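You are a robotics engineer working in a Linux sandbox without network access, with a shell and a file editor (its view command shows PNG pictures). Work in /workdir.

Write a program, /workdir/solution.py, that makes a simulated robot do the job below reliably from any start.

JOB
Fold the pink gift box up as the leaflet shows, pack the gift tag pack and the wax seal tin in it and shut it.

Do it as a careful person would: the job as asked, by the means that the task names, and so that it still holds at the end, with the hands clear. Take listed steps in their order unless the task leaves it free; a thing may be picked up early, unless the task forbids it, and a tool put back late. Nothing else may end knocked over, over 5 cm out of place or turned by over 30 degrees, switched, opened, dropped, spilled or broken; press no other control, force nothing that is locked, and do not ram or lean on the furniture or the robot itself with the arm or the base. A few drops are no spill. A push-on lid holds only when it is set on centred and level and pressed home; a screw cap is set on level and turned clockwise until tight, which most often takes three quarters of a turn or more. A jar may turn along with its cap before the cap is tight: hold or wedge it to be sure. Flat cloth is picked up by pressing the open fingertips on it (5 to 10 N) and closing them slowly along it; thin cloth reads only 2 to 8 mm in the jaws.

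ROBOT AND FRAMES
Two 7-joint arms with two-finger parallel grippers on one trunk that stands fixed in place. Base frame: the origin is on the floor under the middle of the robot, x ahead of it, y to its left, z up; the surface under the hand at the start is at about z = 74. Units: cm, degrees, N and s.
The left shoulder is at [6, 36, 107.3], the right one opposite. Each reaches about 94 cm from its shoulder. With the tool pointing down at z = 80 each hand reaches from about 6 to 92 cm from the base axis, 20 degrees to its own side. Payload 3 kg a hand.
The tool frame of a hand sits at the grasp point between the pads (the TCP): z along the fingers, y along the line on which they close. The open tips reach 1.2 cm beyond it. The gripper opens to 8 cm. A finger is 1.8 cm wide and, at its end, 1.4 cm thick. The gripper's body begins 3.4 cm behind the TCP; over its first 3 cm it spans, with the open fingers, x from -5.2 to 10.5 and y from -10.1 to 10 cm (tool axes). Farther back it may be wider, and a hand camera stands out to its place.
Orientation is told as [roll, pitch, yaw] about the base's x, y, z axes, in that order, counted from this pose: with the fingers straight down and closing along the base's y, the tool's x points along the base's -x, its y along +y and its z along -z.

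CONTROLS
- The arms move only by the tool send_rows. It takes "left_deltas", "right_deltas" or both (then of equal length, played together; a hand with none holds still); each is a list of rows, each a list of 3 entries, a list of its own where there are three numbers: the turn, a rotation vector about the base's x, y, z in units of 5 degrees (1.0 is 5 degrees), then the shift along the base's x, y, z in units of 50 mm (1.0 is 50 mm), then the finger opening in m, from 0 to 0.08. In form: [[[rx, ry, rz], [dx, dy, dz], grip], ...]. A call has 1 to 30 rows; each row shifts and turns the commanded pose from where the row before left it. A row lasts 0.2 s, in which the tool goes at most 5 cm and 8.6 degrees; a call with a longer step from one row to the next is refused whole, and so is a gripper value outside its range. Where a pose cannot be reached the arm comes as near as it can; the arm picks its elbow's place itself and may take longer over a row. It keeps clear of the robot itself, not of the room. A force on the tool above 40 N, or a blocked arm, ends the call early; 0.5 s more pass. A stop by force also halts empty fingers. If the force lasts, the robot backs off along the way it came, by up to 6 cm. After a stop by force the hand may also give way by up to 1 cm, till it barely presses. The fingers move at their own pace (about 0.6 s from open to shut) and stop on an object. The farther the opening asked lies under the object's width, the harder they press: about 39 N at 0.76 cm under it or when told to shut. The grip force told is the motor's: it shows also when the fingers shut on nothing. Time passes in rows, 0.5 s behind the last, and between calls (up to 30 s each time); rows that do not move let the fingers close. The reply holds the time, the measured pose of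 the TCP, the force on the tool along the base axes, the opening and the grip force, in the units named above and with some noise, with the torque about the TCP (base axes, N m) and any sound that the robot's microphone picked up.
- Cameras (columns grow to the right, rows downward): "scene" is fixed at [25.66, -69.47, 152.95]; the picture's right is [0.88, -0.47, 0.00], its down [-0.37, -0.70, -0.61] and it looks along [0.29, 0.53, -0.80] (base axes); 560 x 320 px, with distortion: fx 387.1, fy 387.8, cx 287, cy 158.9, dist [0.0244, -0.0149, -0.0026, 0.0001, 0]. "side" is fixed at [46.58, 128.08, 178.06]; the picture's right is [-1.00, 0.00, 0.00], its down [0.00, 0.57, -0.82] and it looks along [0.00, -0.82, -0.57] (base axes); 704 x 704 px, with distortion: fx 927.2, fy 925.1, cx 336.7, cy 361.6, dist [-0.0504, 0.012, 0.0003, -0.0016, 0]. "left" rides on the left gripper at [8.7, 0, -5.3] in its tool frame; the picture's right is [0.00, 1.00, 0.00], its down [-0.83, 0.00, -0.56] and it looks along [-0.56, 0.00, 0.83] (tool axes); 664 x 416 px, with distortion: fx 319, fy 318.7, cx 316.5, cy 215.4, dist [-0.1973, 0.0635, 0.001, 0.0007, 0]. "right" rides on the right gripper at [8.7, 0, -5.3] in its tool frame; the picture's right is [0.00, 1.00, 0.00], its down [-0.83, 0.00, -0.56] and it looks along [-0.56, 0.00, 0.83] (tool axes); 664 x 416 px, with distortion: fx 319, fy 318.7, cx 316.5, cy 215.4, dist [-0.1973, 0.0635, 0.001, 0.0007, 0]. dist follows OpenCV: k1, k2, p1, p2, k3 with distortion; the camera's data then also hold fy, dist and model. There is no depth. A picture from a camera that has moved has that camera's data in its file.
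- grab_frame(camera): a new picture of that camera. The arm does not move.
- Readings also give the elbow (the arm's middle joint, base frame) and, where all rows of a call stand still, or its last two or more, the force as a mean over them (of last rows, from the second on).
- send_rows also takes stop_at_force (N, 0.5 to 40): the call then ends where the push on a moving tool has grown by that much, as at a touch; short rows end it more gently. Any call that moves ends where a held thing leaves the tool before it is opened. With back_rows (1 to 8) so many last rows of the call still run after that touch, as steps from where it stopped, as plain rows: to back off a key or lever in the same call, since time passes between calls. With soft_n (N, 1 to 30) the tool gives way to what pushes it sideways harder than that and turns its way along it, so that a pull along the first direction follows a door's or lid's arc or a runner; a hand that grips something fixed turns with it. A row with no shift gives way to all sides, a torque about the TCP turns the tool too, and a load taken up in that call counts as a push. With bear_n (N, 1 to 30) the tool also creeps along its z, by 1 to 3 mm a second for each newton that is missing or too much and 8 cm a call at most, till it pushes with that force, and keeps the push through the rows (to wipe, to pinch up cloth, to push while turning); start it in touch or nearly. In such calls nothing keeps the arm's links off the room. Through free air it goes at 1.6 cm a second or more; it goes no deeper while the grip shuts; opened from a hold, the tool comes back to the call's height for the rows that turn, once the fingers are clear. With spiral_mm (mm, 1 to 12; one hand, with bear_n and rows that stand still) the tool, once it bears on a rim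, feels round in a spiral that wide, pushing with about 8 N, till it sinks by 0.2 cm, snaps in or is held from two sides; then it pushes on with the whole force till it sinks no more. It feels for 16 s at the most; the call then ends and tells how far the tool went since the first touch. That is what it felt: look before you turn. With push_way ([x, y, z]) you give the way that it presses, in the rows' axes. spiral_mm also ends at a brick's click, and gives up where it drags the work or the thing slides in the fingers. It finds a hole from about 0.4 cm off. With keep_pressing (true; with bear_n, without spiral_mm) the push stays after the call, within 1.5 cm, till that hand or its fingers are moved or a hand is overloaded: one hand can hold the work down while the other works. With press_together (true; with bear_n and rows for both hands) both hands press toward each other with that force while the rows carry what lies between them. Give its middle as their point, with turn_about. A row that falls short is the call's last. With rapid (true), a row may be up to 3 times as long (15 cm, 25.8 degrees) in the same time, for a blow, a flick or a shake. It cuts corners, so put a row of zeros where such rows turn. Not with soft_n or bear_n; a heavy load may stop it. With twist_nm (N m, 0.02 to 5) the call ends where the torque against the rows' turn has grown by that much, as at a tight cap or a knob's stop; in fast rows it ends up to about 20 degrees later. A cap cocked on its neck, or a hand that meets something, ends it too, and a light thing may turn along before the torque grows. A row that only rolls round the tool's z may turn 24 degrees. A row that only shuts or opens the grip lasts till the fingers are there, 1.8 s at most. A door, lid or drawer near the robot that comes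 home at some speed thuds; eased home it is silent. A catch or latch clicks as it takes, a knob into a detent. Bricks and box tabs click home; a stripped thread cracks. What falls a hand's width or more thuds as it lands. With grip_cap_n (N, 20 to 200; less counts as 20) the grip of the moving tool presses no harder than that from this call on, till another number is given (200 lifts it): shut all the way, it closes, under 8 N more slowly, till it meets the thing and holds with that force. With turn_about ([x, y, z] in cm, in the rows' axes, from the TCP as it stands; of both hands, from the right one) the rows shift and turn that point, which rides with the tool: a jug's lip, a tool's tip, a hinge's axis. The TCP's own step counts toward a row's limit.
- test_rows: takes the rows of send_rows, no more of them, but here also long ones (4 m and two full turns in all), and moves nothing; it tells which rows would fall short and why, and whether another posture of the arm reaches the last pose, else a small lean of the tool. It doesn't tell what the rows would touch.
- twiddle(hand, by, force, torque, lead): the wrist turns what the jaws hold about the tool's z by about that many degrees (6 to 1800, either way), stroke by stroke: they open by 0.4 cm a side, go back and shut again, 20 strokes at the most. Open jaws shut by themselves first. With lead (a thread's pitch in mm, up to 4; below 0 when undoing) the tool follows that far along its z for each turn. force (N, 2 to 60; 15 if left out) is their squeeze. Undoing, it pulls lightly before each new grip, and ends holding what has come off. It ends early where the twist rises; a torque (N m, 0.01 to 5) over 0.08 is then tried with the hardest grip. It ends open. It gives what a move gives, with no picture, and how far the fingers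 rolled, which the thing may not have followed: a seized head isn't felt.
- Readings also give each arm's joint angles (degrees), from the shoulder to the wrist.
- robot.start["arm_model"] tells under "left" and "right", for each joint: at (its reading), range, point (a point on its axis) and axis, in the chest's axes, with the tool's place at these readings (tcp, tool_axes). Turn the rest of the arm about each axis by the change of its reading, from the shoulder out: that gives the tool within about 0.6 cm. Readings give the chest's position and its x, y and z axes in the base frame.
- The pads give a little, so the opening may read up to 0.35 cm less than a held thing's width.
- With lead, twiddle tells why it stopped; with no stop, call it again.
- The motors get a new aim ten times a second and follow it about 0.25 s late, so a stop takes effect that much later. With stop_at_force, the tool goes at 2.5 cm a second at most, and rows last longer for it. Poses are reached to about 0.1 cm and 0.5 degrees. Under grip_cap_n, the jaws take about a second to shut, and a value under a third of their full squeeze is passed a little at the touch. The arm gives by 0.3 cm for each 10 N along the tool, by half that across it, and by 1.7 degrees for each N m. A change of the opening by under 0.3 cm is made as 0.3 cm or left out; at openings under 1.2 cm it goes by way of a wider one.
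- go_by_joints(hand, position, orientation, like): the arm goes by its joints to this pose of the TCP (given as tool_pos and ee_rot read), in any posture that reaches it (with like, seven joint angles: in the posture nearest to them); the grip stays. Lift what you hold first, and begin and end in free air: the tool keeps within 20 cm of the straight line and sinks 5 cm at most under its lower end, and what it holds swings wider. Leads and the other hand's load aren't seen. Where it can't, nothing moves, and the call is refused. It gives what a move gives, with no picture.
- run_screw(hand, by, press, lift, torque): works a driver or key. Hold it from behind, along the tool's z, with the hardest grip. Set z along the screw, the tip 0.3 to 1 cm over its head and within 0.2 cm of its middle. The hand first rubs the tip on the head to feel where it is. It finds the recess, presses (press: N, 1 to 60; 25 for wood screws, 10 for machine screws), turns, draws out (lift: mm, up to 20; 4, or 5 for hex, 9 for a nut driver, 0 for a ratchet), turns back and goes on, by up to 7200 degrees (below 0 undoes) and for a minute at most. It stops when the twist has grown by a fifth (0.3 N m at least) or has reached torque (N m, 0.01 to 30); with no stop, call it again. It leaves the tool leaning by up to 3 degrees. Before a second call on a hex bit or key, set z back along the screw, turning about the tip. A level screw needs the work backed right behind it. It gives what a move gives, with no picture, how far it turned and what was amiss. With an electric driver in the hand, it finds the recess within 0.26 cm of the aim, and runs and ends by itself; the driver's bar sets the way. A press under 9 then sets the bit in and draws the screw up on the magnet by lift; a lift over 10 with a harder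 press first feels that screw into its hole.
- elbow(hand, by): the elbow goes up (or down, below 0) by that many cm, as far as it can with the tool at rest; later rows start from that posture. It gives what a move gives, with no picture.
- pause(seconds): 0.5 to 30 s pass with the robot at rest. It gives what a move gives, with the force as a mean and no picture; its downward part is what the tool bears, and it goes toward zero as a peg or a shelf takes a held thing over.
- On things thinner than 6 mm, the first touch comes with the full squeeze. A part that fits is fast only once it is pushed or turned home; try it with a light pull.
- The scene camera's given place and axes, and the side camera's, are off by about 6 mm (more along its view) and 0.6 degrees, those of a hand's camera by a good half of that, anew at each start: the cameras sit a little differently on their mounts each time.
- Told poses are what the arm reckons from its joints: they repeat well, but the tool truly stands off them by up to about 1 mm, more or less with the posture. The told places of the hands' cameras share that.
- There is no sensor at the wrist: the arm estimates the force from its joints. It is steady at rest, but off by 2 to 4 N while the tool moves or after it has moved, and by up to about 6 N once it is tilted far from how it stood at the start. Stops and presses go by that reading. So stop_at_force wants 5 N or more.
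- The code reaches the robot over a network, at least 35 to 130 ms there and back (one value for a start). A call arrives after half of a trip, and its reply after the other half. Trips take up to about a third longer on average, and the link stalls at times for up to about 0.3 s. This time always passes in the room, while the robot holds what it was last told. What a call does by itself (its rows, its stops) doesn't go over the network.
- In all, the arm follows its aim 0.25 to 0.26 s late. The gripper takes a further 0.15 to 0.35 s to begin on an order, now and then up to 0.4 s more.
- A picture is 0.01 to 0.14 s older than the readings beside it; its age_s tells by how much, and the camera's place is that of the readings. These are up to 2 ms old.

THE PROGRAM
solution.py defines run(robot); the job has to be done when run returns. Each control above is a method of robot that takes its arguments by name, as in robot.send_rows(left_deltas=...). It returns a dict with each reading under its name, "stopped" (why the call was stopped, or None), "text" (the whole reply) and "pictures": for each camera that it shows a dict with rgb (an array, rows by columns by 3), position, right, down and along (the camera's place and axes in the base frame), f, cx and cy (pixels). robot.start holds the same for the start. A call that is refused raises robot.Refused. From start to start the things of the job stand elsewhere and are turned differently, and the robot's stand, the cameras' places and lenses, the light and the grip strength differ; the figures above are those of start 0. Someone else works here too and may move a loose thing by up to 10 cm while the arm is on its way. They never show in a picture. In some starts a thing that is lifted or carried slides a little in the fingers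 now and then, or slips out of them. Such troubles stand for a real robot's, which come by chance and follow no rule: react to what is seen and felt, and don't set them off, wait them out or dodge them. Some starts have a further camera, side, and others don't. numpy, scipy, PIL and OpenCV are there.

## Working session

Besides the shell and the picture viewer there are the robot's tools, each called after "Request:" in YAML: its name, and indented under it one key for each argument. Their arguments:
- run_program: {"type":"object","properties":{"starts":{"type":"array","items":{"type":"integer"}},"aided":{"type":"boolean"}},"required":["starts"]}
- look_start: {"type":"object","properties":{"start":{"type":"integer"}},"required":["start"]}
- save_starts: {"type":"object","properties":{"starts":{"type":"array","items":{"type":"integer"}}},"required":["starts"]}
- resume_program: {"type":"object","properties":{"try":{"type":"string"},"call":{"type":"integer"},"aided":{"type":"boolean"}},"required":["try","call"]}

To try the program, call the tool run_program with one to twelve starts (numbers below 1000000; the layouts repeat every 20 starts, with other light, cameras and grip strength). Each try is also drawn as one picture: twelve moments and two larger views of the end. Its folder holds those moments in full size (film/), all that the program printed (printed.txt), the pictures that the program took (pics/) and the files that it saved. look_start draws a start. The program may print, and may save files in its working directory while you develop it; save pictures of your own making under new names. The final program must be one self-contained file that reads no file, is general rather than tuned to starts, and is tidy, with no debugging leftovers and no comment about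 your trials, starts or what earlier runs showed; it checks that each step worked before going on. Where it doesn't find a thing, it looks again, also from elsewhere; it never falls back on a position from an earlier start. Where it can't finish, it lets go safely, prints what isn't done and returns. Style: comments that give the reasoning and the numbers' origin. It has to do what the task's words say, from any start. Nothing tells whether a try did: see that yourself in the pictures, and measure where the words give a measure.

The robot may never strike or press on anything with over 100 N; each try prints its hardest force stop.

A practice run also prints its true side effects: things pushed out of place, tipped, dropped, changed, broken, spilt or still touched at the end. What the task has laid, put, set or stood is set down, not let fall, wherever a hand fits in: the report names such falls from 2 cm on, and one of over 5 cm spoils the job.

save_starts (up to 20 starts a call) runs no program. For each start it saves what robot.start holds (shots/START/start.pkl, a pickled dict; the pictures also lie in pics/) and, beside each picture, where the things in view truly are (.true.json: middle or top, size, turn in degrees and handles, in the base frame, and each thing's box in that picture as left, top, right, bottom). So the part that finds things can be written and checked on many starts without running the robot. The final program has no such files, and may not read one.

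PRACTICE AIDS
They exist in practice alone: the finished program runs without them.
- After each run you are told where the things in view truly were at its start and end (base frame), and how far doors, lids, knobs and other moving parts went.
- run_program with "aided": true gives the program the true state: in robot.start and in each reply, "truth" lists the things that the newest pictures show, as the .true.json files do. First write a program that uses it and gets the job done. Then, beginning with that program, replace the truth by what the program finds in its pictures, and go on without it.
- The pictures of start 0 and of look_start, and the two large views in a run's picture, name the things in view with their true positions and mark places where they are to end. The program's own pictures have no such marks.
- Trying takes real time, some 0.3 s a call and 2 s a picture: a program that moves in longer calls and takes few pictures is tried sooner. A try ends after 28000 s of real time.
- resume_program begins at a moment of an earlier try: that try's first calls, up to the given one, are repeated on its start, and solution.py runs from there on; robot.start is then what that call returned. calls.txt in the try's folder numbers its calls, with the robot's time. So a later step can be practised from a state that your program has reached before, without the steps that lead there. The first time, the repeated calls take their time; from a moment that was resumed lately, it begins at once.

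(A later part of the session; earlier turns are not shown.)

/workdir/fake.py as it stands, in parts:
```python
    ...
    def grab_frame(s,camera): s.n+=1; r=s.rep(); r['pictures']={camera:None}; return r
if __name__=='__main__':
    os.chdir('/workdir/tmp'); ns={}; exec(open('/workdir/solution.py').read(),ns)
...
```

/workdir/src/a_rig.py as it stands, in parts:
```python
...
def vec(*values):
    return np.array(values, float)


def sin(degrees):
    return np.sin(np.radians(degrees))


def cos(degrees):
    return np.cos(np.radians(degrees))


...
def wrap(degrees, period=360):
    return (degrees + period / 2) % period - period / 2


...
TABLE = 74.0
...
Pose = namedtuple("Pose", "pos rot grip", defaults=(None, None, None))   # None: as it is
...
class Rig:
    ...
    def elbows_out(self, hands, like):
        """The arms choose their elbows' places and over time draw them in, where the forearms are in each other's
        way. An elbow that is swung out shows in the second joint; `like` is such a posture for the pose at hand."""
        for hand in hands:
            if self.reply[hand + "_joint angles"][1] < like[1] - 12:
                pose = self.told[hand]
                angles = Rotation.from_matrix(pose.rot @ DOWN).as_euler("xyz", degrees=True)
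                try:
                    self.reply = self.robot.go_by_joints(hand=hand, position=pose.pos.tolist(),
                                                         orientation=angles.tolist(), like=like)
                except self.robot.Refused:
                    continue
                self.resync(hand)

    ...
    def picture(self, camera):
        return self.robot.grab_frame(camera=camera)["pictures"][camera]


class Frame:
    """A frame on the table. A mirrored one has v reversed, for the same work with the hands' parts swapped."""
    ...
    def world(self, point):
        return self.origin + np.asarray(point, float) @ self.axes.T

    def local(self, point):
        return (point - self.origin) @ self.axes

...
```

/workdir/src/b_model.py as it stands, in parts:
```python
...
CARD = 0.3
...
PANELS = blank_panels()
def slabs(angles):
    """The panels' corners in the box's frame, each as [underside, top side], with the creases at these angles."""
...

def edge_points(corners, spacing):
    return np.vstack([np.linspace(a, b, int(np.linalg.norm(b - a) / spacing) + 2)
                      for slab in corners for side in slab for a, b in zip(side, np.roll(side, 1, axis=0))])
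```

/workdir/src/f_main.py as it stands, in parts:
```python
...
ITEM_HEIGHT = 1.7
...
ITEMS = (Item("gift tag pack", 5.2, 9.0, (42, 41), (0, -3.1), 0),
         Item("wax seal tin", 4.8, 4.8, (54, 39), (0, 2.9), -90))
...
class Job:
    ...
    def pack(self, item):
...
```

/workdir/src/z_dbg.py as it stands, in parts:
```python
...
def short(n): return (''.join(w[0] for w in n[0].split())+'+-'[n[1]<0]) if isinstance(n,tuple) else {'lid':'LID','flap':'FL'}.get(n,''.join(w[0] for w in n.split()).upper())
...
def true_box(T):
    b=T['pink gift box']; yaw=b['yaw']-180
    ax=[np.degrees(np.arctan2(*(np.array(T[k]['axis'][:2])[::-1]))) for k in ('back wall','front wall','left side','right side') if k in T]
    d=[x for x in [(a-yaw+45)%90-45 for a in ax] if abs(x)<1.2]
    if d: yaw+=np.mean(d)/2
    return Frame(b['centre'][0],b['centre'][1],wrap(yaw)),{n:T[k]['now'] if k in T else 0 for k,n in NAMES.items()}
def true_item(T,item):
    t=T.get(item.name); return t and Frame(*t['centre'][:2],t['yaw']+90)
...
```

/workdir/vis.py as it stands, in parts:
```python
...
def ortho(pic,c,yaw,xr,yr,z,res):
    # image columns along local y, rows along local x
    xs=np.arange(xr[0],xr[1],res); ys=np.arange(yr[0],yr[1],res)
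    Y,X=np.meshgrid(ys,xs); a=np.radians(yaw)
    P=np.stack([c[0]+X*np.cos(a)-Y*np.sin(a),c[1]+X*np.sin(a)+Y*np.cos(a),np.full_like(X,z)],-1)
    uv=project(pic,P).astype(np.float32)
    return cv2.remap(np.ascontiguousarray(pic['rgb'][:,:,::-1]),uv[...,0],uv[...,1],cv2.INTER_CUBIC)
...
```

View /workdir/tmp/m.png

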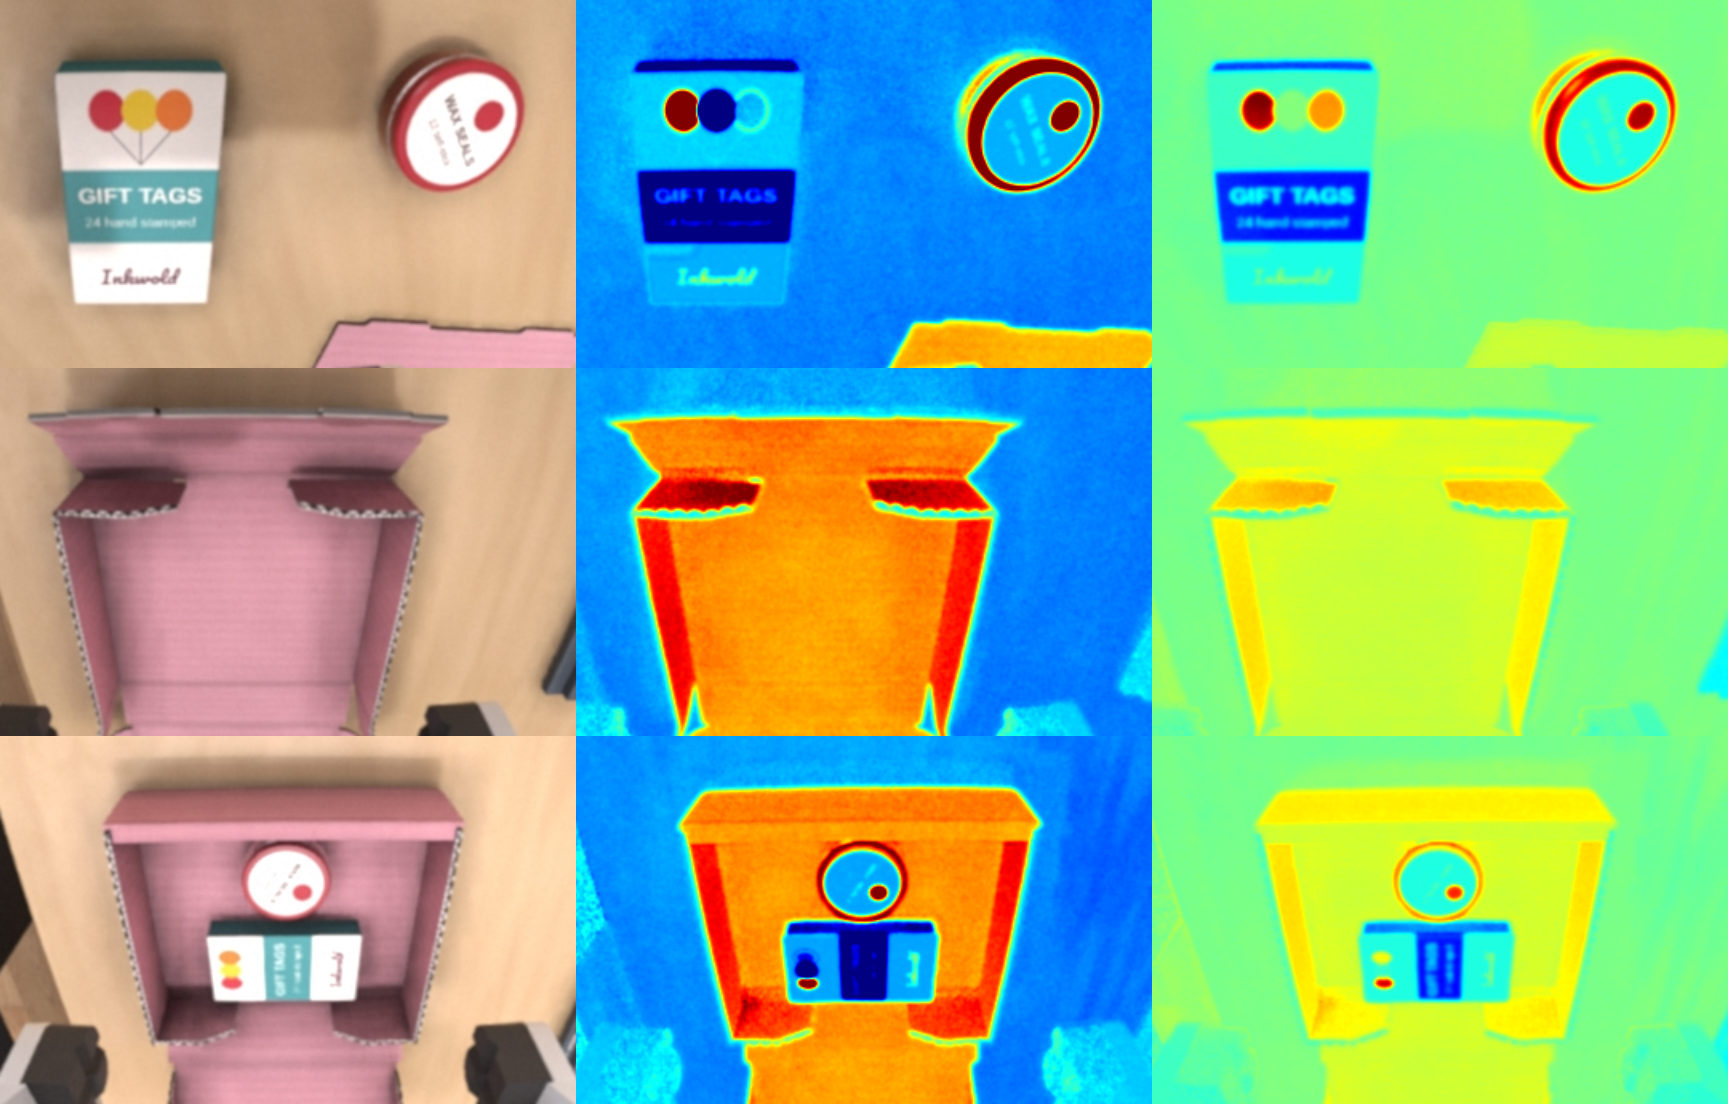

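```bash
cd /workdir && cat > src/c_vision.py <<'E'
# -------------------------------------------------------------------------------------------------------- seeing

# A finger of the open gripper as two blocks, pad and shank (tool frame, with 3 mm to spare).
FINGER_BLOCKS = [np.array([(x, side * y, z) for z, half, ys in levels for x in (-half, half) for y in ys])
                 for side in (1, -1) for levels in (((1.6, 1.2, (3.6, 5.8)), (-1.2, 1.4, (3.6, 6.6))),
                                                    ((-1.2, 1.4, (3.9, 6.8)), (-3.6, 2.0, (5.0, 10.0))))]


class View:
    """A hand camera's picture, freed of the lens's distortion and sorted by colour.

    Red and blue are taken as logarithms of their ratios to green, less those of the table's wood. That makes them
    independent of the light and of the camera's cast: the card then reads about (0.15, 0.32), white (-0.2, 0.25),
    the pack's teal (-0.7, 0.25) and the tin's red (0.7, 0.4). The card's cut edges are grey.
    """
    BORDER = vec(70, 45)    # straightening widens the picture by so many pixels a side

    def __init__(self, picture, tool, mount):
        self.place, self.mount = vec(*picture["position"]), mount
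        self.axes = np.array([picture[way] for way in ("right", "down", "along")])
        self.focus, centre = vec(picture["f"], picture.get("fy", picture["f"])), vec(picture["cx"], picture["cy"])
        self.centre = centre + self.BORDER
        lens, straight = (np.vstack([np.c_[np.diag(self.focus), c], (0, 0, 1)]) for c in (centre, self.centre))
        size = tuple(int(n) for n in picture["rgb"].shape[1::-1] + 2 * self.BORDER)
        maps = cv2.initUndistortRectifyMap(lens, vec(*picture.get("dist", [0] * 5)), None, straight, size, cv2.CV_32FC1)
        # The blur and the offset keep the grain of dark parts from reading as colour.
        rgb = cv2.remap(cv2.GaussianBlur(picture["rgb"].astype(np.float32), (0, 0), 0.7), *maps, cv2.INTER_LINEAR) + 4
        self.seen = cv2.remap(np.ones(picture["rgb"].shape[:2], np.uint8), *maps, cv2.INTER_NEAREST) > 0
        self.seen &= ~self.cover([tool.pos + block @ tool.rot.T for block in FINGER_BLOCKS])
        self.seen = ndimage.binary_erosion(self.seen, iterations=2)

        red, blue = np.log(rgb[..., 0] / rgb[..., 1]), np.log(rgb[..., 2] / rgb[..., 1])
        wood = self.seen & (blue < np.percentile(blue[self.seen], 30))    # nothing large is yellower
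        red, blue = red - np.median(red[wood]), blue - np.median(blue[wood])
        light = rgb[..., 1] / np.median(rgb[..., 1][wood])
        self.pink = self.seen & (red + blue > 0.25) & (red > -0.04) & (light > 0.12)
        self.teal = self.seen & (red < -0.42) & (light > 0.35)
        self.red = self.seen & (red > 0.3) & (blue > 0.1)
        self.white = self.seen & (blue > 0.12) & (light > 0.65) & ~self.pink & ~self.teal
        self.not_wood = self.seen & (np.hypot(red, blue) > 0.15)
        # How many pixels a place lies outside the card's outline. Slits and cut edges within it are closed.
        card = closed(self.pink, 5)
        self.outside = np.where(card, 0.5 - ndimage.distance_transform_edt(card), ndimage.distance_transform_edt(~card) - 0.5)
        self.outside = cv2.GaussianBlur(self.outside, (0, 0), 1)
        self.votes = 2.0 * self.pink - self.seen

    def pixels(self, points):
        """`mount` is how far the camera truly sits off its told place: a shift (cm) and a small turn (radians)."""
        p = (points - self.place) @ self.axes.T - self.mount[:3]
        p = p + np.cross(self.mount[3:], p)
        return p[..., :2] / np.maximum(p[..., 2:], 1) * self.focus + self.centre

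    def at(self, picture, points, off_picture=0):
        return ndimage.map_coordinates(picture, np.moveaxis(self.pixels(points)[..., ::-1], -1, 0), order=1, cval=off_picture)

    def cover(self, shapes):
        """The pixels that these convex shapes cover."""
        mask = np.zeros(self.seen.shape, np.uint8)
        for shape in shapes:
            cv2.fillConvexPoly(mask, cv2.convexHull(np.int32(16 * self.pixels(shape))), 1, cv2.LINE_8, 4)
        return mask > 0

    def faces(self, corners):
        """For each slab 0 if the camera sees its underside, else 1."""
        return [int((self.place - slab[0, 0]) @ (slab[1, 0] - slab[0, 0]) > CARD ** 2 / 2) for slab in corners]

    def box_cover(self, corners):
        return self.cover([slab[face] for slab, face in zip(corners, self.faces(corners))])


def closed(mask, radius):
    disc = cv2.getStructuringElement(cv2.MORPH_ELLIPSE, (2 * radius + 1,) * 2)
    return cv2.morphologyEx(mask.astype(np.uint8), cv2.MORPH_CLOSE, disc) > 0


def overlap(views, box, corners):
    """The pink pixels that the model covers, less the others."""
    corners = [box.world(slab) for slab in corners]
    return sum(view.votes[view.box_cover(corners)].sum() for view in views)


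def slide_to_fit(views, box, angles, reach):
    """Moves the model, by first steps of `reach` cm, to where it overlaps the pink best."""
    corners, start = slabs(angles), vec(box.x, box.y, box.yaw)
    best = optimize.minimize(lambda pose: -overlap(views, Frame(*pose), corners), start, method="Nelder-Mead",
                             options=dict(initial_simplex=[start, *(start + reach * np.diag((1, 1, 3)))], xatol=0.2, fatol=np.inf))
    return -best.fun, Frame(*best.x[:2], wrap(best.x[2]))


def bend_to_fit(views, box, angles, expected):
    """Tries all angles for the creases that were worked on, one by one. Where the outline cannot tell, as for an
    ear that no longer sticks out, a toll of 2 pixels a degree settles it for the angle that the work should give."""
    angles = dict(angles)
    for name in [*expected] * min(len(expected), 2):
        angles[name] = max([expected[name], *range(0, 106, 5)], key=lambda angle: (
            overlap(views, box, slabs({**angles, name: angle})) - 2 * abs(angle - expected[name])))
    return angles


def fit_outline(views, box, angles, loose, mount=None):
    """Lays the model's outline on the card's to within a pixel. Given a camera's `mount`, that is fitted along.
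    Returns the box, its angles and the share of the outline that agrees."""
    names = list(PANELS)[1:]
    start = np.r_[box.x, box.y, box.yaw, [angles[name] for name in names], [] if mount is None else np.zeros(6)]
    # How far each may plausibly be off. A panel that lies flat stays flat, and the mount's figures are the robot's.
    spread = np.r_[3, 3, 10, [10 if name in loose else 2.5 if angles[name] > 12 else 0.1 for name in names],
                   [] if mount is None else [0.3] * 3 + [0.005] * 3]

    def model(change):
        values = start + spread * change
        if mount is not None:
            mount[:] = values[-6:]
        box, bent = Frame(*values[:2], wrap(values[2])), {**angles, **dict(zip(names, values[3:]))}
        return box, bent, [box.world(slab) for slab in slabs(bent)]

    def gaps(change):
        corners = model(change)[2]
        return np.concatenate([view.at(view.outside, edge_points(corners, faces)[used]) for view, faces, used in outlines])

    change = np.zeros(len(start))
    for stray in (8, 3, 1.2):
        corners, outlines = model(change)[2], []
        for view in views:
            faces, cover = view.faces(corners), view.box_cover(corners)
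            rim = ndimage.binary_erosion(view.seen, iterations=4) & ~ndimage.binary_erosion(closed(cover, 7), iterations=2)
            outlines.append((view, faces, view.at(rim.astype(np.float32), edge_points(corners, faces)) > 0.5))

        # Neighbouring points share their errors, so each counts for a third; gaps over `stray` pixels count less.
        def misfit(change):
            gap = gaps(change)
            return np.r_[np.sign(gap) * stray * np.sqrt(np.log1p((gap / stray) ** 2)) / 3, change]

        change = optimize.least_squares(misfit, change, diff_step=None, xtol=1e-3, ftol=1e-3, max_nfev=25).x
    agree = np.abs(gaps(change)) < 2.5
    return *model(change)[:2], agree.sum() / max(len(agree), 60)


def find_box(views, box, angles, expected):
    """Fits the model to the pictures, from its last known state and the angles that the last step should have given.
    With no last state, the flat blank is sought from the middle of the pink in every direction."""
    if box is None:
        middle = [np.median(GRID[view.at(view.pink.astype(np.float32), on_table(0)) > 0.5], axis=0) for view in views
                  if view.pink.any()]
        tries = [slide_to_fit(views, Frame(*spot, yaw), angles, 5) for spot in middle for yaw in range(0, 360, 45)]
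    else:
        tries = []
        for bent in [angles, {**angles, **expected}][:2 if expected else 1]:
            frame = slide_to_fit(views, box, bent, 2)[1]
            bent = bend_to_fit(views, frame, bent, expected)
            score, frame = slide_to_fit(views, frame, bent, 0.7)
            tries.append((score - 2 * sum(abs(bent[name] - expected[name]) for name in expected), frame, bent))
    _, box, *bent = max(tries, key=lambda entry: entry[0])
    return fit_outline(views, box, bent[0] if bent else angles, expected)


# The part of the table that the arms work on, as a map.
CELL = 0.15
GRID = np.stack(np.meshgrid(np.arange(20, 72, CELL), np.arange(-62, 54, CELL), indexing="ij"), axis=-1)


def on_table(height):
    return np.dstack([GRID, np.full(GRID.shape[:2], TABLE + height)])


def top_zones(item, yaw):
    """The colours of an item's top as (colour, weight, zone); the band's place is measured on the pack."""
    u, v = np.meshgrid(*[np.arange(-40, 41) * CELL] * 2, indexing="ij")
    along, across = u * cos(yaw) + v * sin(yaw), v * cos(yaw) - u * sin(yaw)
    if item.length == item.width:
        inside = item.width / 2 - np.hypot(u, v)
        return ("white", 0.5, inside > 0.45), ("red", 0.5, abs(inside - 0.15) < 0.17)
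    inside, band = np.minimum(item.length / 2 - abs(along), item.width / 2 - abs(across)), abs(along - 0.9) < 1.45
    return ("white", 0.5, (inside > 0) & ~band), ("teal", 0.5, (inside > 0) & band), ("white", -0.3, abs(inside + 0.4) < 0.3)


def find_item(item, views):
    """Matches an item's top against the pictures, laid flat at the top's height. None if it is not seen."""
    best, found = 0.6, None
    for view in views:
        top = on_table(ITEM_HEIGHT + CARD / 2)
        maps = {colour: view.at(getattr(view, colour).astype(np.float32), top) for colour, _, _ in top_zones(item, 0)}
        for yaw in range(0, 360, 4) if item.length > item.width else [0]:
            score = sum(cv2.filter2D(maps[colour], -1, np.float32(weight * zone / zone.sum()), borderType=cv2.BORDER_CONSTANT)
                        for colour, weight, zone in top_zones(item, yaw))
            if score.max() > best:
                best, found = score.max(), Frame(*GRID.reshape(-1, 2)[score.argmax()], yaw)
    find_item.score = best
    return found


E
python - <<'E'
s=open('/workdir/src/b_model.py').read()
a=s.index('def edge_points')
s=s[:a]+'''# Points along each panel's edges, 4 mm apart, as weights of its corners.
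EDGE_WEIGHTS = [np.vstack([np.linspace(np.eye(len(outline))[k - 1], np.eye(len(outline))[k], endpoint=False,
                                       num=int(np.linalg.norm(vec(*outline[k]) - outline[k - 1]) / 0.4) + 1)
                           for k in range(len(outline))]) for *_, outline in PANELS.values()]


def edge_points(corners, faces):
    return np.vstack([weights @ slab[face] for weights, slab, face in zip(EDGE_WEIGHTS, corners, faces)])


'''
open('/workdir/src/b_model.py','w').write(s)
E
cat > vt.py <<'E'
import sys,pickle,glob,time
FAKE=False
exec(''.join(open(f).read() for f in sorted(glob.glob('/workdir/src/[a-f]_*.py')))+open('/workdir/kin.py').read()+open('/workdir/src/z_dbg.py').read())
def tool_of(p):
    A=np.array([p[k] for k in ('right','down','along')]); C=np.array([[0,1,0],[-.829,0,-.559],[-.559,0,.829]])
    rot=A.T@C; return Pose(np.array(p['position'])-rot@vec(8.7,0,-5.3),rot,8)
def load(f,mount):
    p,c,T=pickle.load(open(f,'rb'))[:3]; v=View(p,tool_of(p),mount); v.cam=c; v.pic=p; return v,T
def draw(v,box,angles):
    p=v.pic; lens=np.array([[p['f'],0,p['cx']],[0,p['fy'],p['cy']],[0,0,1]]); st=lens.copy(); st[:2,2]=v.centre
    m=cv2.initUndistortRectifyMap(lens,np.array(p['dist']),None,st,v.seen.shape[::-1],cv2.CV_32FC1); im=cv2.remap(np.ascontiguousarray(p['rgb'][:,:,::-1]),*m,1)
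    im[~v.seen]//=2
    im[v.pink&~ndimage.binary_erosion(v.pink)]=(0,255,0)
    if box:
        c=[box.world(s) for s in slabs(angles)]
        for s,f in zip(c,v.faces(c)): cv2.polylines(im,[np.int32(16*v.pixels(s[f]))],True,(255,0,0),1,cv2.LINE_AA,4)
    return im
def sheet(ims,cols=3,sc=1,name='/workdir/tmp/m.png'):
    ims=[cv2.resize(i,None,fx=sc,fy=sc,interpolation=cv2.INTER_AREA) for i in ims]
    while len(ims)%cols: ims.append(ims[0]*0)
    cv2.imwrite(name,np.vstack([np.hstack(ims[k:k+cols]) for k in range(0,len(ims),cols)]))
def rep(tag,box,ang,q,T,names):
    tb,ta=true_box(T); e=tb.local(box.origin)
    print(tag,f'du {e[0]:.2f} dv {e[1]:.2f} dyaw {wrap(box.yaw-tb.yaw):.1f} q {q:.2f}',' '.join(f'{short(n)}={ang[n]:.0f}/{ta[n]:.0f}' for n in ta if n in names or abs(ang[n]-ta[n])>6))
E
cat > tmp/t1.py <<'E'
exec(open('/workdir/vt.py').read())
M={'left':np.zeros(6),'right':np.zeros(6)}
def L(r,*ns):
    out=[load(glob.glob(f'runs/{r}*/v{n:03d}.pkl')[0],None if 0 else M['left']) for n in ns]
    for v,T in out: v.mount=M[v.cam]
    return [v for v,T in out],out[-1][1]
ims=[]
t=time.time(); V,T=L('054',3,4); print('load',time.time()-t)
flat=dict.fromkeys(PANELS,0.0)
t=time.time(); box,ang,q=find_box(V,None,flat,{}); print(time.time()-t); rep('survey',box,ang,q,T,[]); ims+=[draw(v,box,ang) for v in V]
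for it in ITEMS:
    t=time.time(); f=find_item(it,V); tr=true_item(T,it); print(it.name,f.origin-tr.origin,wrap(f.yaw-tr.yaw,180),find_item.score,time.time()-t)
V,T=L('054',52,53); t=time.time(); box,ang,q=find_box(V,box,ang,{('side',-1):85}); print(time.time()-t); rep('side',box,ang,q,T,[('side',-1)]); ims+=[draw(v,box,ang) for v in V]
V,T=L('054',70,73,75,77); box=Frame(42,3,0)
box,ang,q=find_box(V,box,ang,{}); rep('4 views',box,ang,q,T,[('side',-1)])
t=time.time(); box,ang,q=fit_outline(V,box,ang,{},M['left']); rep('calib',box,ang,q,T,[('side',-1)]); print(M['left'][:3],np.degrees(M['left'][3:]),time.time()-t)
ims+=[draw(v,box,ang) for v in V]
sheet(ims,2,1)
E
python tmp/t1.py
```

```text
load 0.25998687744140625
4.758516311645508
survey du 0.22 dv -0.06 dyaw 0.2 q 0.70 
gift tag pack [-0.15 -1.35  0.  ] -1.0 0.76422477 12.314723253250122Traceback (most recent call last):
  File "/workdir/tmp/t1.py", line 12, in <module>
    t=time.time(); f=find_item(it,V); tr=true_item(T,it); print(it.name,f.origin-tr.origin,wrap(f.yaw-tr.yaw,180),find_item.score,time.time()-t)
                                                                        ^^^^^^^^
AttributeError: 'NoneType' object has no attribute 'origin'
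```

View /workdir/tmp/m.png

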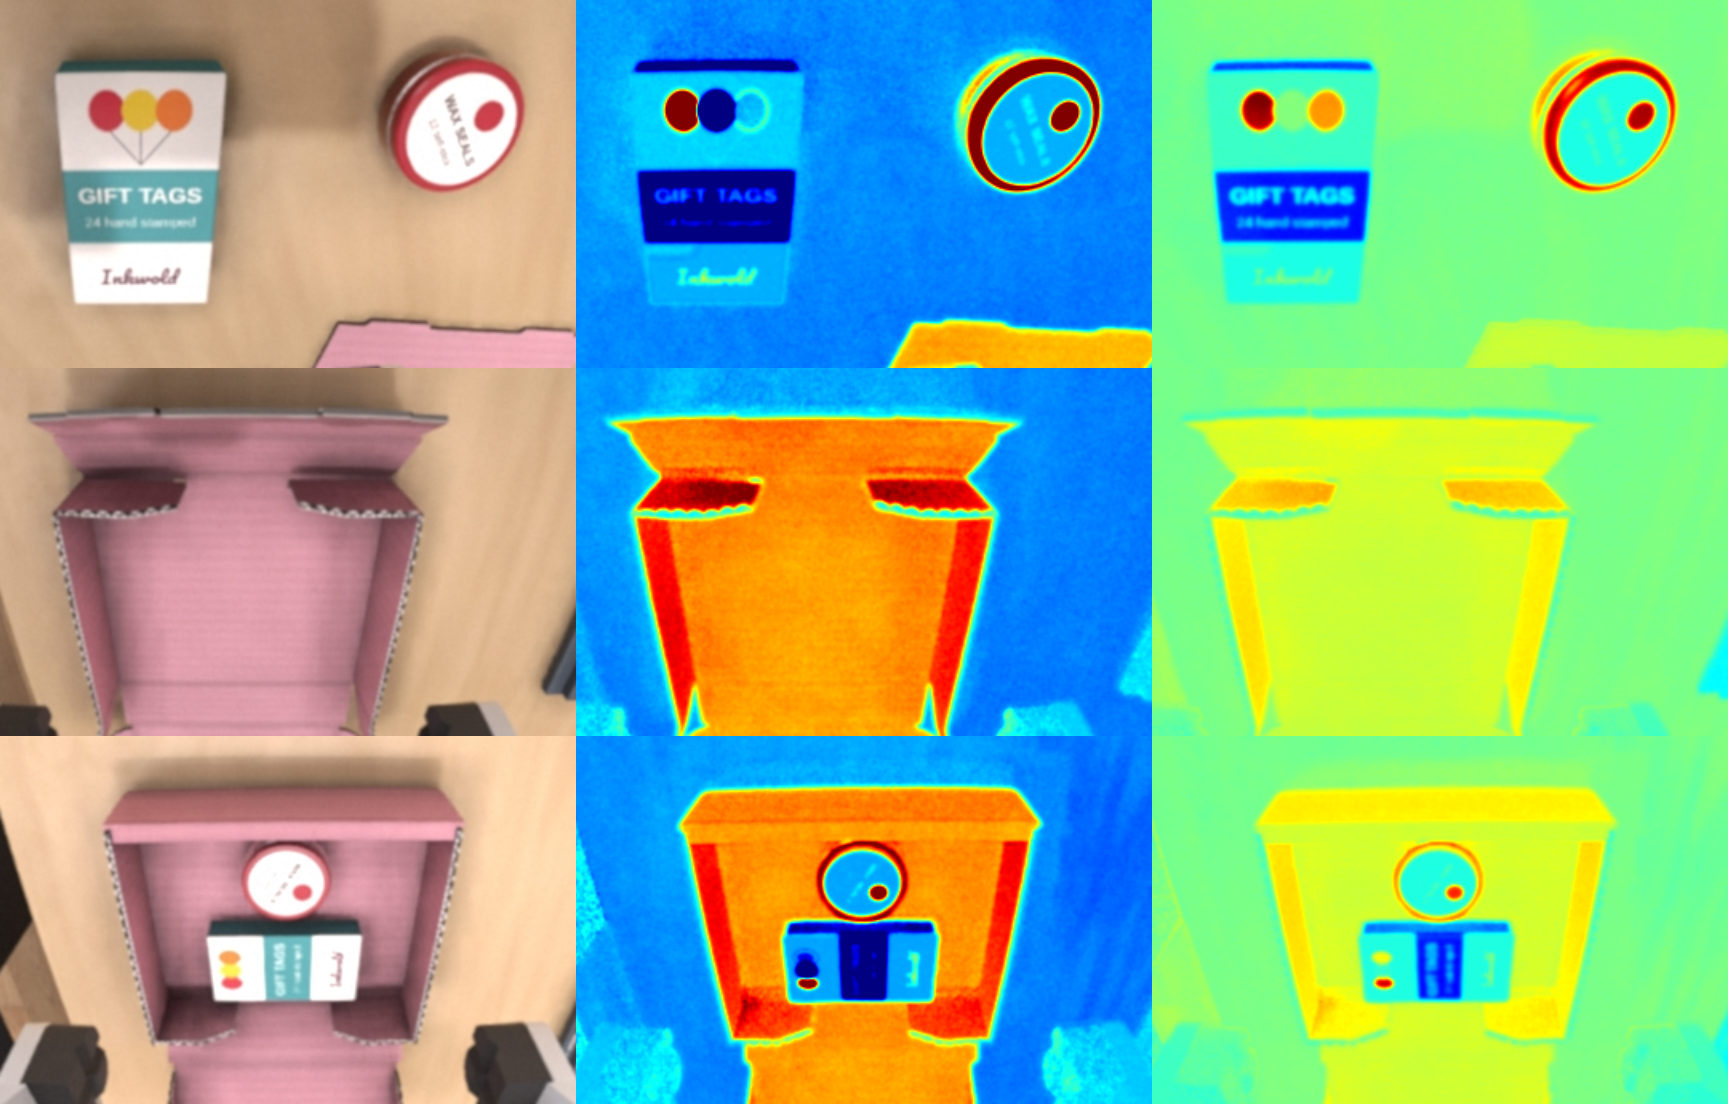

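```bash
cd /workdir && cat > tmp/t2.py <<'E'
exec(open('/workdir/vt.py').read())
from vis import ortho
rows=[]
for it in ITEMS:
    r1,r2=[],[]
    for f in ('054_start0/v003','054_start0/v004','054_start0/v011','054_start0/v022' if it.length<5 else '054_start0/v019','062_start0/v343'):
        v,T=load(f'runs/{f}.pkl',np.zeros(6)); tr=true_item(T,it)
        im=ortho(v.pic,(tr.x,tr.y),tr.yaw,(-6,6),(-6,6),75.7,0.04)
        g=np.arange(-6,6,.04); Y,X=np.meshgrid(g,g); P=tr.world(np.dstack([X,Y,X*0+1.7]))
        cl=np.dstack([v.at(np.float32(m),P) for m in (v.white|v.teal,v.white|v.teal&~v.red,v.white|v.red)])
        cl=(cl*255).astype(np.uint8)
        for i in im,cl:
            if it.length<5: cv2.circle(i,(150,150),60,(0,255,0))
            else: cv2.rectangle(i,(150-65,150-112),(150+65,150+112),(0,255,0))
        r1.append(im); r2.append(cl)
    rows+=[np.hstack(r1),np.hstack(r2)]
cv2.imwrite('tmp/m.png',np.vstack(rows))
print(T['wax seal tin'],T['gift tag pack'])
E
python tmp/t2.py
```

```text
{'name': 'wax seal tin', 'centre': [43.3, 21.7, 75.1], 'size': [4.8, 4.8, 1.7], 'yaw': -121.0, 'tilt': 0, 'foot_top_z': [74.3, 76.0]} {'name': 'gift tag pack', 'centre': [43.2, 15.6, 75.1], 'size': [5.2, 9.0, 1.7], 'yaw': 90.0, 'tilt': 0, 'foot_top_z': [74.3, 76.0]}
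```

View /workdir/tmp/m.png

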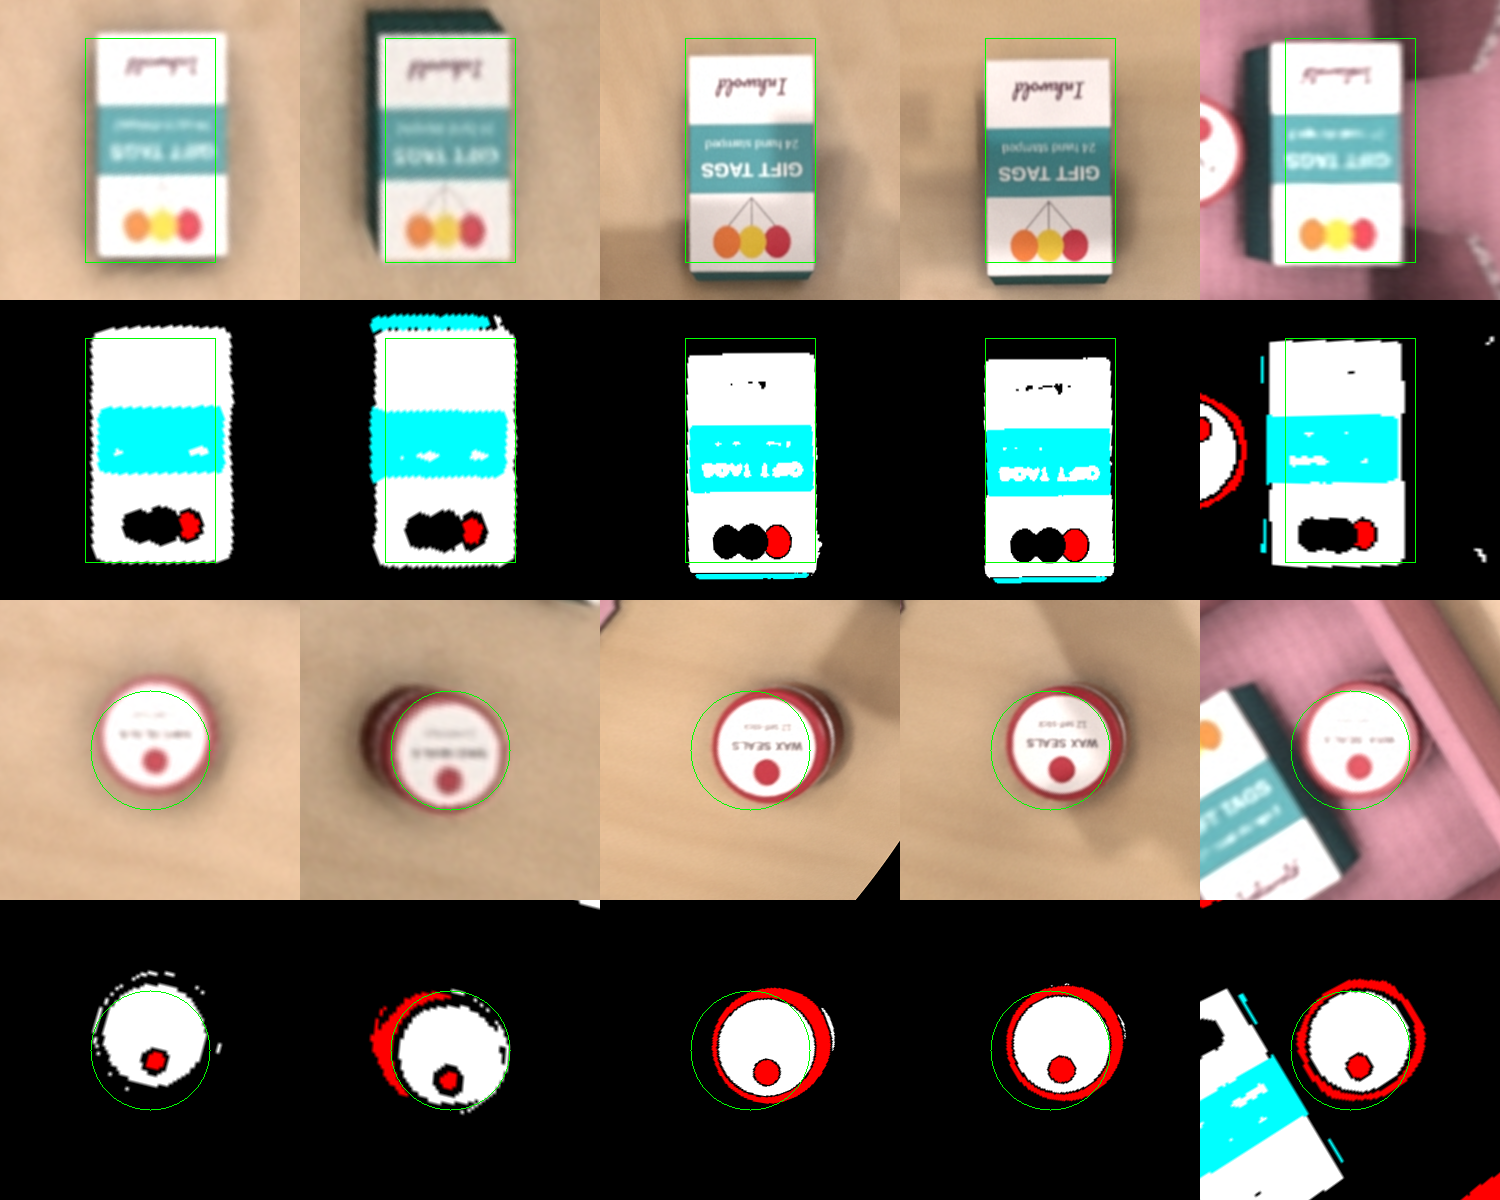

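```bash
cd /workdir && cat > src/c_vision.py <<'E'
# -------------------------------------------------------------------------------------------------------- seeing

# A finger of the open gripper as two blocks, pad and shank (tool frame, with 3 mm to spare).
FINGER_BLOCKS = [np.array([(x, side * y, z) for z, half, ys in levels for x in (-half, half) for y in ys])
                 for side in (1, -1) for levels in (((1.6, 1.2, (3.6, 5.8)), (-1.2, 1.4, (3.6, 6.6))),
                                                    ((-1.2, 1.4, (3.9, 6.8)), (-3.6, 2.0, (5.0, 10.0))))]
# The part of the table that the arms work on, as the cells of a map.
CELL = 0.15
GRID = np.stack(np.meshgrid(np.arange(20, 72, CELL), np.arange(-62, 54, CELL), indexing="ij"), axis=-1)


class View:
    """A hand camera's picture, freed of the lens's distortion and sorted by colour.

    Red and blue are taken as logarithms of their ratios to green, less those of the table's wood. That makes them
    independent of the light and of the camera's cast: the card then reads about (0.15, 0.32), white (-0.2, 0.25)
    and the pack's teal (-0.7, 0.25). The card's cut edges are grey, so only its faces count as pink.
    """
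    BORDER = vec(70, 45)    # straightening widens the picture by so many pixels a side

    def __init__(self, picture, tool, mount):
        self.place, self.mount = vec(*picture["position"]), mount
        self.axes = np.array([picture[way] for way in ("right", "down", "along")])
        self.focus, centre = vec(picture["f"], picture.get("fy", picture["f"])), vec(picture["cx"], picture["cy"])
        self.centre = centre + self.BORDER
        lens, straight = (np.vstack([np.c_[np.diag(self.focus), c], (0, 0, 1)]) for c in (centre, self.centre))
        size = tuple(int(n) for n in picture["rgb"].shape[1::-1] + 2 * self.BORDER)
        maps = cv2.initUndistortRectifyMap(lens, vec(*picture.get("dist", [0] * 5)), None, straight, size, cv2.CV_32FC1)
        # The blur and the offset keep the grain of dark parts from reading as colour.
        rgb = cv2.remap(cv2.GaussianBlur(picture["rgb"].astype(np.float32), (0, 0), 0.7), *maps, cv2.INTER_LINEAR) + 4
        self.seen = cv2.remap(np.ones(picture["rgb"].shape[:2], np.uint8), *maps, cv2.INTER_NEAREST) > 0
        self.seen &= ~self.cover([tool.pos + block @ tool.rot.T for block in FINGER_BLOCKS])
        self.seen = ndimage.binary_erosion(self.seen, iterations=2)

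        red, blue = np.log(rgb[..., 0] / rgb[..., 1]), np.log(rgb[..., 2] / rgb[..., 1])
        wood = self.seen & (blue < np.percentile(blue[self.seen], 30))    # nothing large is yellower
        red, blue = red - np.median(red[wood]), blue - np.median(blue[wood])
        light = rgb[..., 1] / np.median(rgb[..., 1][wood])
        self.pink = self.seen & (red + blue > 0.25) & (red > -0.04) & (light > 0.12)
        self.teal = self.seen & (red < -0.42) & (light > 0.35)
        self.white = self.seen & (blue > 0.12) & (light > 0.65) & ~self.pink & ~self.teal
        self.not_wood = self.seen & (np.hypot(red, blue) > 0.15)
        self.votes = 2.0 * self.pink - self.seen
        # How many pixels a place lies outside the card's outline. Slits and cut edges within it are closed.
        card = closed(self.pink, 5)
        outside = np.where(card, 0.5 - ndimage.distance_transform_edt(card), ndimage.distance_transform_edt(~card) - 0.5)
        self.outside = cv2.GaussianBlur(outside, (0, 0), 1)

    def pixels(self, points):
        """`mount` is how far the camera truly sits off its told place: a shift (cm) and a small turn (radians)."""
        p = (points - self.place) @ self.axes.T - self.mount[:3]
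        p = p + np.cross(self.mount[3:], p)
        return p[..., :2] / np.maximum(p[..., 2:], 1) * self.focus + self.centre

    def at(self, picture, points):
        return ndimage.map_coordinates(picture, np.moveaxis(self.pixels(points)[..., ::-1], -1, 0), float, order=1)

    def laid_flat(self, mask, height=0.0):
        """A mask as it lies on the table's map, for things whose top is at this height."""
        return self.at(mask, np.dstack([GRID, np.full(GRID.shape[:2], TABLE + height)]))

    def cover(self, shapes):
        """The pixels that these convex shapes cover."""
        mask = np.zeros(self.seen.shape, np.uint8)
        pixels = np.int32(16 * self.pixels(np.vstack(shapes)))
        for shape in np.split(pixels, np.cumsum([len(shape) for shape in shapes])[:-1]):
            cv2.fillConvexPoly(mask, cv2.convexHull(shape), 1, cv2.LINE_8, 4)
        return mask > 0

    def faces(self, corners):
        """For each slab 0 if the camera sees its underside, else 1."""
        return [int((self.place - slab[0, 0]) @ (slab[1, 0] - slab[0, 0]) > CARD ** 2 / 2) for slab in corners]

    def box_cover(self, corners):
        return self.cover([slab[face] for slab, face in zip(corners, self.faces(corners))])


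def closed(mask, radius):
    disc = cv2.getStructuringElement(cv2.MORPH_ELLIPSE, (2 * radius + 1,) * 2)
    return cv2.morphologyEx(mask.astype(np.uint8), cv2.MORPH_CLOSE, disc) > 0


def overlap(views, box, corners):
    """The pink pixels that the model covers, less the others."""
    corners = [box.world(slab) for slab in corners]
    return sum(view.votes[view.box_cover(corners)].sum() for view in views)


def slide_to_fit(views, box, angles, reach):
    """Moves the model, by first steps of `reach` cm, to where it overlaps the pink best."""
    corners, start = slabs(angles), vec(box.x, box.y, box.yaw)
    steps = dict(initial_simplex=[start, *(start + reach * np.diag((1, 1, 3)))], xatol=0.2, fatol=np.inf)
    best = optimize.minimize(lambda pose: -overlap(views, Frame(*pose), corners), start, method="Nelder-Mead", options=steps)
    return Frame(*best.x[:2], wrap(best.x[2]))


def rough_fit(views, starts, expected):
    """The best overlap that can be reached from these starts, each a frame and the creases' angles. The creases
    that were worked on are tried at all angles. Where the outline cannot tell, as for an ear that no longer sticks
    out, a toll of 2 pixels a degree settles it for the angle that the work should have given."""
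    def score(box, angles):
        return overlap(views, box, slabs(angles)) - 2 * sum(abs(angles[name] - expected[name]) for name in expected)

    fits = []
    for box, angles in starts:
        box = slide_to_fit(views, box, angles, 3)
        for name in [*expected] * min(len(expected), 2):
            angles = max(({**angles, name: angle} for angle in (expected[name], *range(0, 106, 5))),
                         key=lambda bent: score(box, bent))
        fits.append((slide_to_fit(views, box, angles, 0.7), angles))
    return max(fits, key=lambda fit: score(*fit))


def fine_fit(views, box, angles, loose=(), mounts=()):
    """Lays the model's outline on the card's to within a pixel, and fits these cameras' mounts along with it.
    Returns the box's frame, its angles and the share of the outline that agrees."""
    names = list(PANELS)[1:]
    start = np.r_[box.x, box.y, box.yaw, [angles[name] for name in names], np.zeros(6 * len(mounts))]
    # How far each may plausibly be off. A panel that lies flat stays flat; the mounts' figures are the robot's own.
    spread = np.r_[3, 3, 10, [10 if name in loose else 2.5 if angles[name] > 12 else 0.1 for name in names],
                   np.tile([0.4] * 3 + [0.005] * 3, len(mounts))]

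    def model(change):
        values = start + spread * change
        for mount, fitted in zip(mounts, values[3 + len(names):].reshape(-1, 6)):
            mount[:] = fitted
        box, bent = Frame(*values[:2], wrap(values[2])), {**angles, **dict(zip(names, values[3:]))}
        return box, bent, [box.world(slab) for slab in slabs(bent)]

    def outline(view, corners):
        faces, inner = view.faces(corners), ndimage.binary_erosion(closed(view.box_cover(corners), 7), iterations=2)
        return view, faces, view.at(ndimage.binary_erosion(view.seen, iterations=4) & ~inner, edge_points(corners, faces)) > 0.5

    def gaps(change, outlines):
        corners = model(change)[2]
        return np.concatenate([view.at(view.outside, edge_points(corners, faces)[used]) for view, faces, used in outlines])

    def misfit(change, outlines, stray):
        """Neighbouring points share their errors, so each counts for a third; gaps over `stray` pixels count less."""
        gap = gaps(change, outlines)
        return np.r_[np.sign(gap) * stray * np.sqrt(np.log1p((gap / stray) ** 2)) / 3, change]

    change = np.zeros(len(start))
    for stray in (8, 3, 1.2):
        outlines = [outline(view, model(change)[2]) for view in views]
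        change = optimize.least_squares(misfit, change, args=(outlines, stray), xtol=1e-3, ftol=1e-3, max_nfev=25).x
    agrees = np.abs(gaps(change, outlines)) < 2.5
    return *model(change)[:2], agrees.sum() / max(len(agrees), 60)


def pink_middles(views):
    """The middle of the largest pink patch on the table, by each view that has one."""
    middles = []
    for view in views:
        patches, count = ndimage.label(view.laid_flat(closed(view.pink, 5)) > 0.5)
        if count:
            middles.append(GRID[patches == 1 + np.argmax(np.bincount(patches.ravel())[1:])].mean(axis=0))
    return middles


def top_pattern(item, yaw):
    """Weights for the colours on and round an item's top; a perfect match sums to 1. The tin has a white label in
    a red rim, which reads as pink. The pack is white with a teal band 2.8 cm wide across its middle."""
    def share(zone):
        return zone / zone.sum()

    x, y = np.meshgrid(*[np.arange(-40, 41) * CELL] * 2, indexing="ij")
    if item.length == item.width:
        inside = item.width / 2 - np.hypot(x, y)
        return {"white": 0.7 * (share(inside > 0.5) - share(abs(inside + 0.2) < 0.3)), "pink": 0.3 * share(abs(inside - 0.2) < 0.15)}
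    along, across = abs(x * cos(yaw) + y * sin(yaw)), abs(y * cos(yaw) - x * sin(yaw))
    inside = np.minimum(item.length / 2 - along, item.width / 2 - across)
    return {"white": 0.5 * (share((inside > 0) & (along > 1.4)) - share(abs(inside + 0.4) < 0.3)),
            "teal": 0.5 * share((inside > 0) & (along < 1.4))}


def find_item(item, views):
    """Matches an item's top against the pictures. None if it is not seen."""
    best, found = 0.55, None
    for view in views:
        maps = {colour: np.float32(view.laid_flat(getattr(view, colour), ITEM_HEIGHT + CARD / 2)) for colour in top_pattern(item, 0)}
        for yaw in range(0, 180, 4) if item.length > item.width else [0]:
            score = sum(cv2.filter2D(maps[colour], -1, weights) for colour, weights in top_pattern(item, yaw).items())
            if score.max() > best:
                best, found = score.max(), Frame(*GRID.reshape(-1, 2)[score.argmax()], yaw)
    find_item.score = best
    return found


E
cat > tmp/t1.py <<'E'
exec(open('/workdir/vt.py').read())
M={'left':np.zeros(6),'right':np.zeros(6)}
def L(r,*ns):
    out=[load(glob.glob(f'runs/{r}*/v{n:03d}.pkl')[0],None if 0 else M['left']) for n in ns]
    for v,T in out: v.mount=M[v.cam]
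    return [v for v,T in out],out[-1][1]
def find_box(V,box,ang,exp):
    st=[(Frame(*m,y),ang) for m in pink_middles(V) for y in range(0,360,45)] if box is None else [(box,ang),(box,{**ang,**exp})]
    return fine_fit(V,*rough_fit(V,st,exp),exp)
if __name__=='__main__':
  ims=[]
  t=time.time(); V,T=L('054',3,4); print('load',time.time()-t)
  flat=dict.fromkeys(PANELS,0.0)
  t=time.time(); box,ang,q=find_box(V,None,flat,{}); print(time.time()-t); rep('survey',box,ang,q,T,[]); ims+=[draw(v,box,ang) for v in V]
  for it in ITEMS:
    t=time.time(); f=find_item(it,V); tr=true_item(T,it); print(it.name,f.origin-tr.origin,wrap(f.yaw-tr.yaw,180),find_item.score,time.time()-t)
  V,T=L('054',52,53); t=time.time(); box,ang,q=find_box(V,box,ang,{('side',-1):85}); print(time.time()-t); rep('side',box,ang,q,T,[('side',-1)])
  V,T=L('054',66,67,70,73,75,77); box=Frame(42,3,0)
  box,ang,q=find_box(V,box,ang,{}); rep('4 views',box,ang,q,T,[('side',-1)])
  t=time.time(); box,ang,q=fine_fit(V,box,ang,{},list(M.values())); rep('calib',box,ang,q,T,[('side',-1)]); print([(m[:3],np.degrees(m[3:])) for m in M.values()],time.time()-t)
  pickle.dump(M,open('tmp/M0.pkl','wb'))
  ims+=[draw(v,box,ang) for v in V[2:]]
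  sheet(ims,2,1)
E
python tmp/t1.py
```

```text
load 0.2916581630706787
4.2877888679504395
survey du 0.22 dv -0.06 dyaw 0.2 q 0.70 
gift tag pack [-0.45 -0.15  0.  ] -1.0 0.79401505 4.40416145324707
wax seal tin [-0.7 -0.   0. ] -14.0 0.87718105 0.3365325927734375
0.8223445415496826
side du -0.33 dv -0.10 dyaw 1.4 q 0.68 s-=92/85 fe-=-0/-22 be-=-0/-22
4 views du -0.36 dv 0.14 dyaw 0.4 q 0.43 s-=92/85 fe-=-0/-22 be-=-0/-22
calib du -0.02 dv 0.05 dyaw 0.6 q 0.92 s-=85/85 fe-=0/-22 be-=-0/-22
[(array([-0.05,  0.47, -0.36]), array([ 0.17, -0.18,  0.09])), (array([ 0.12, -0.07,  0.08]), array([-0.06, -0.13,  0.1 ]))] 1.8232719898223877
```

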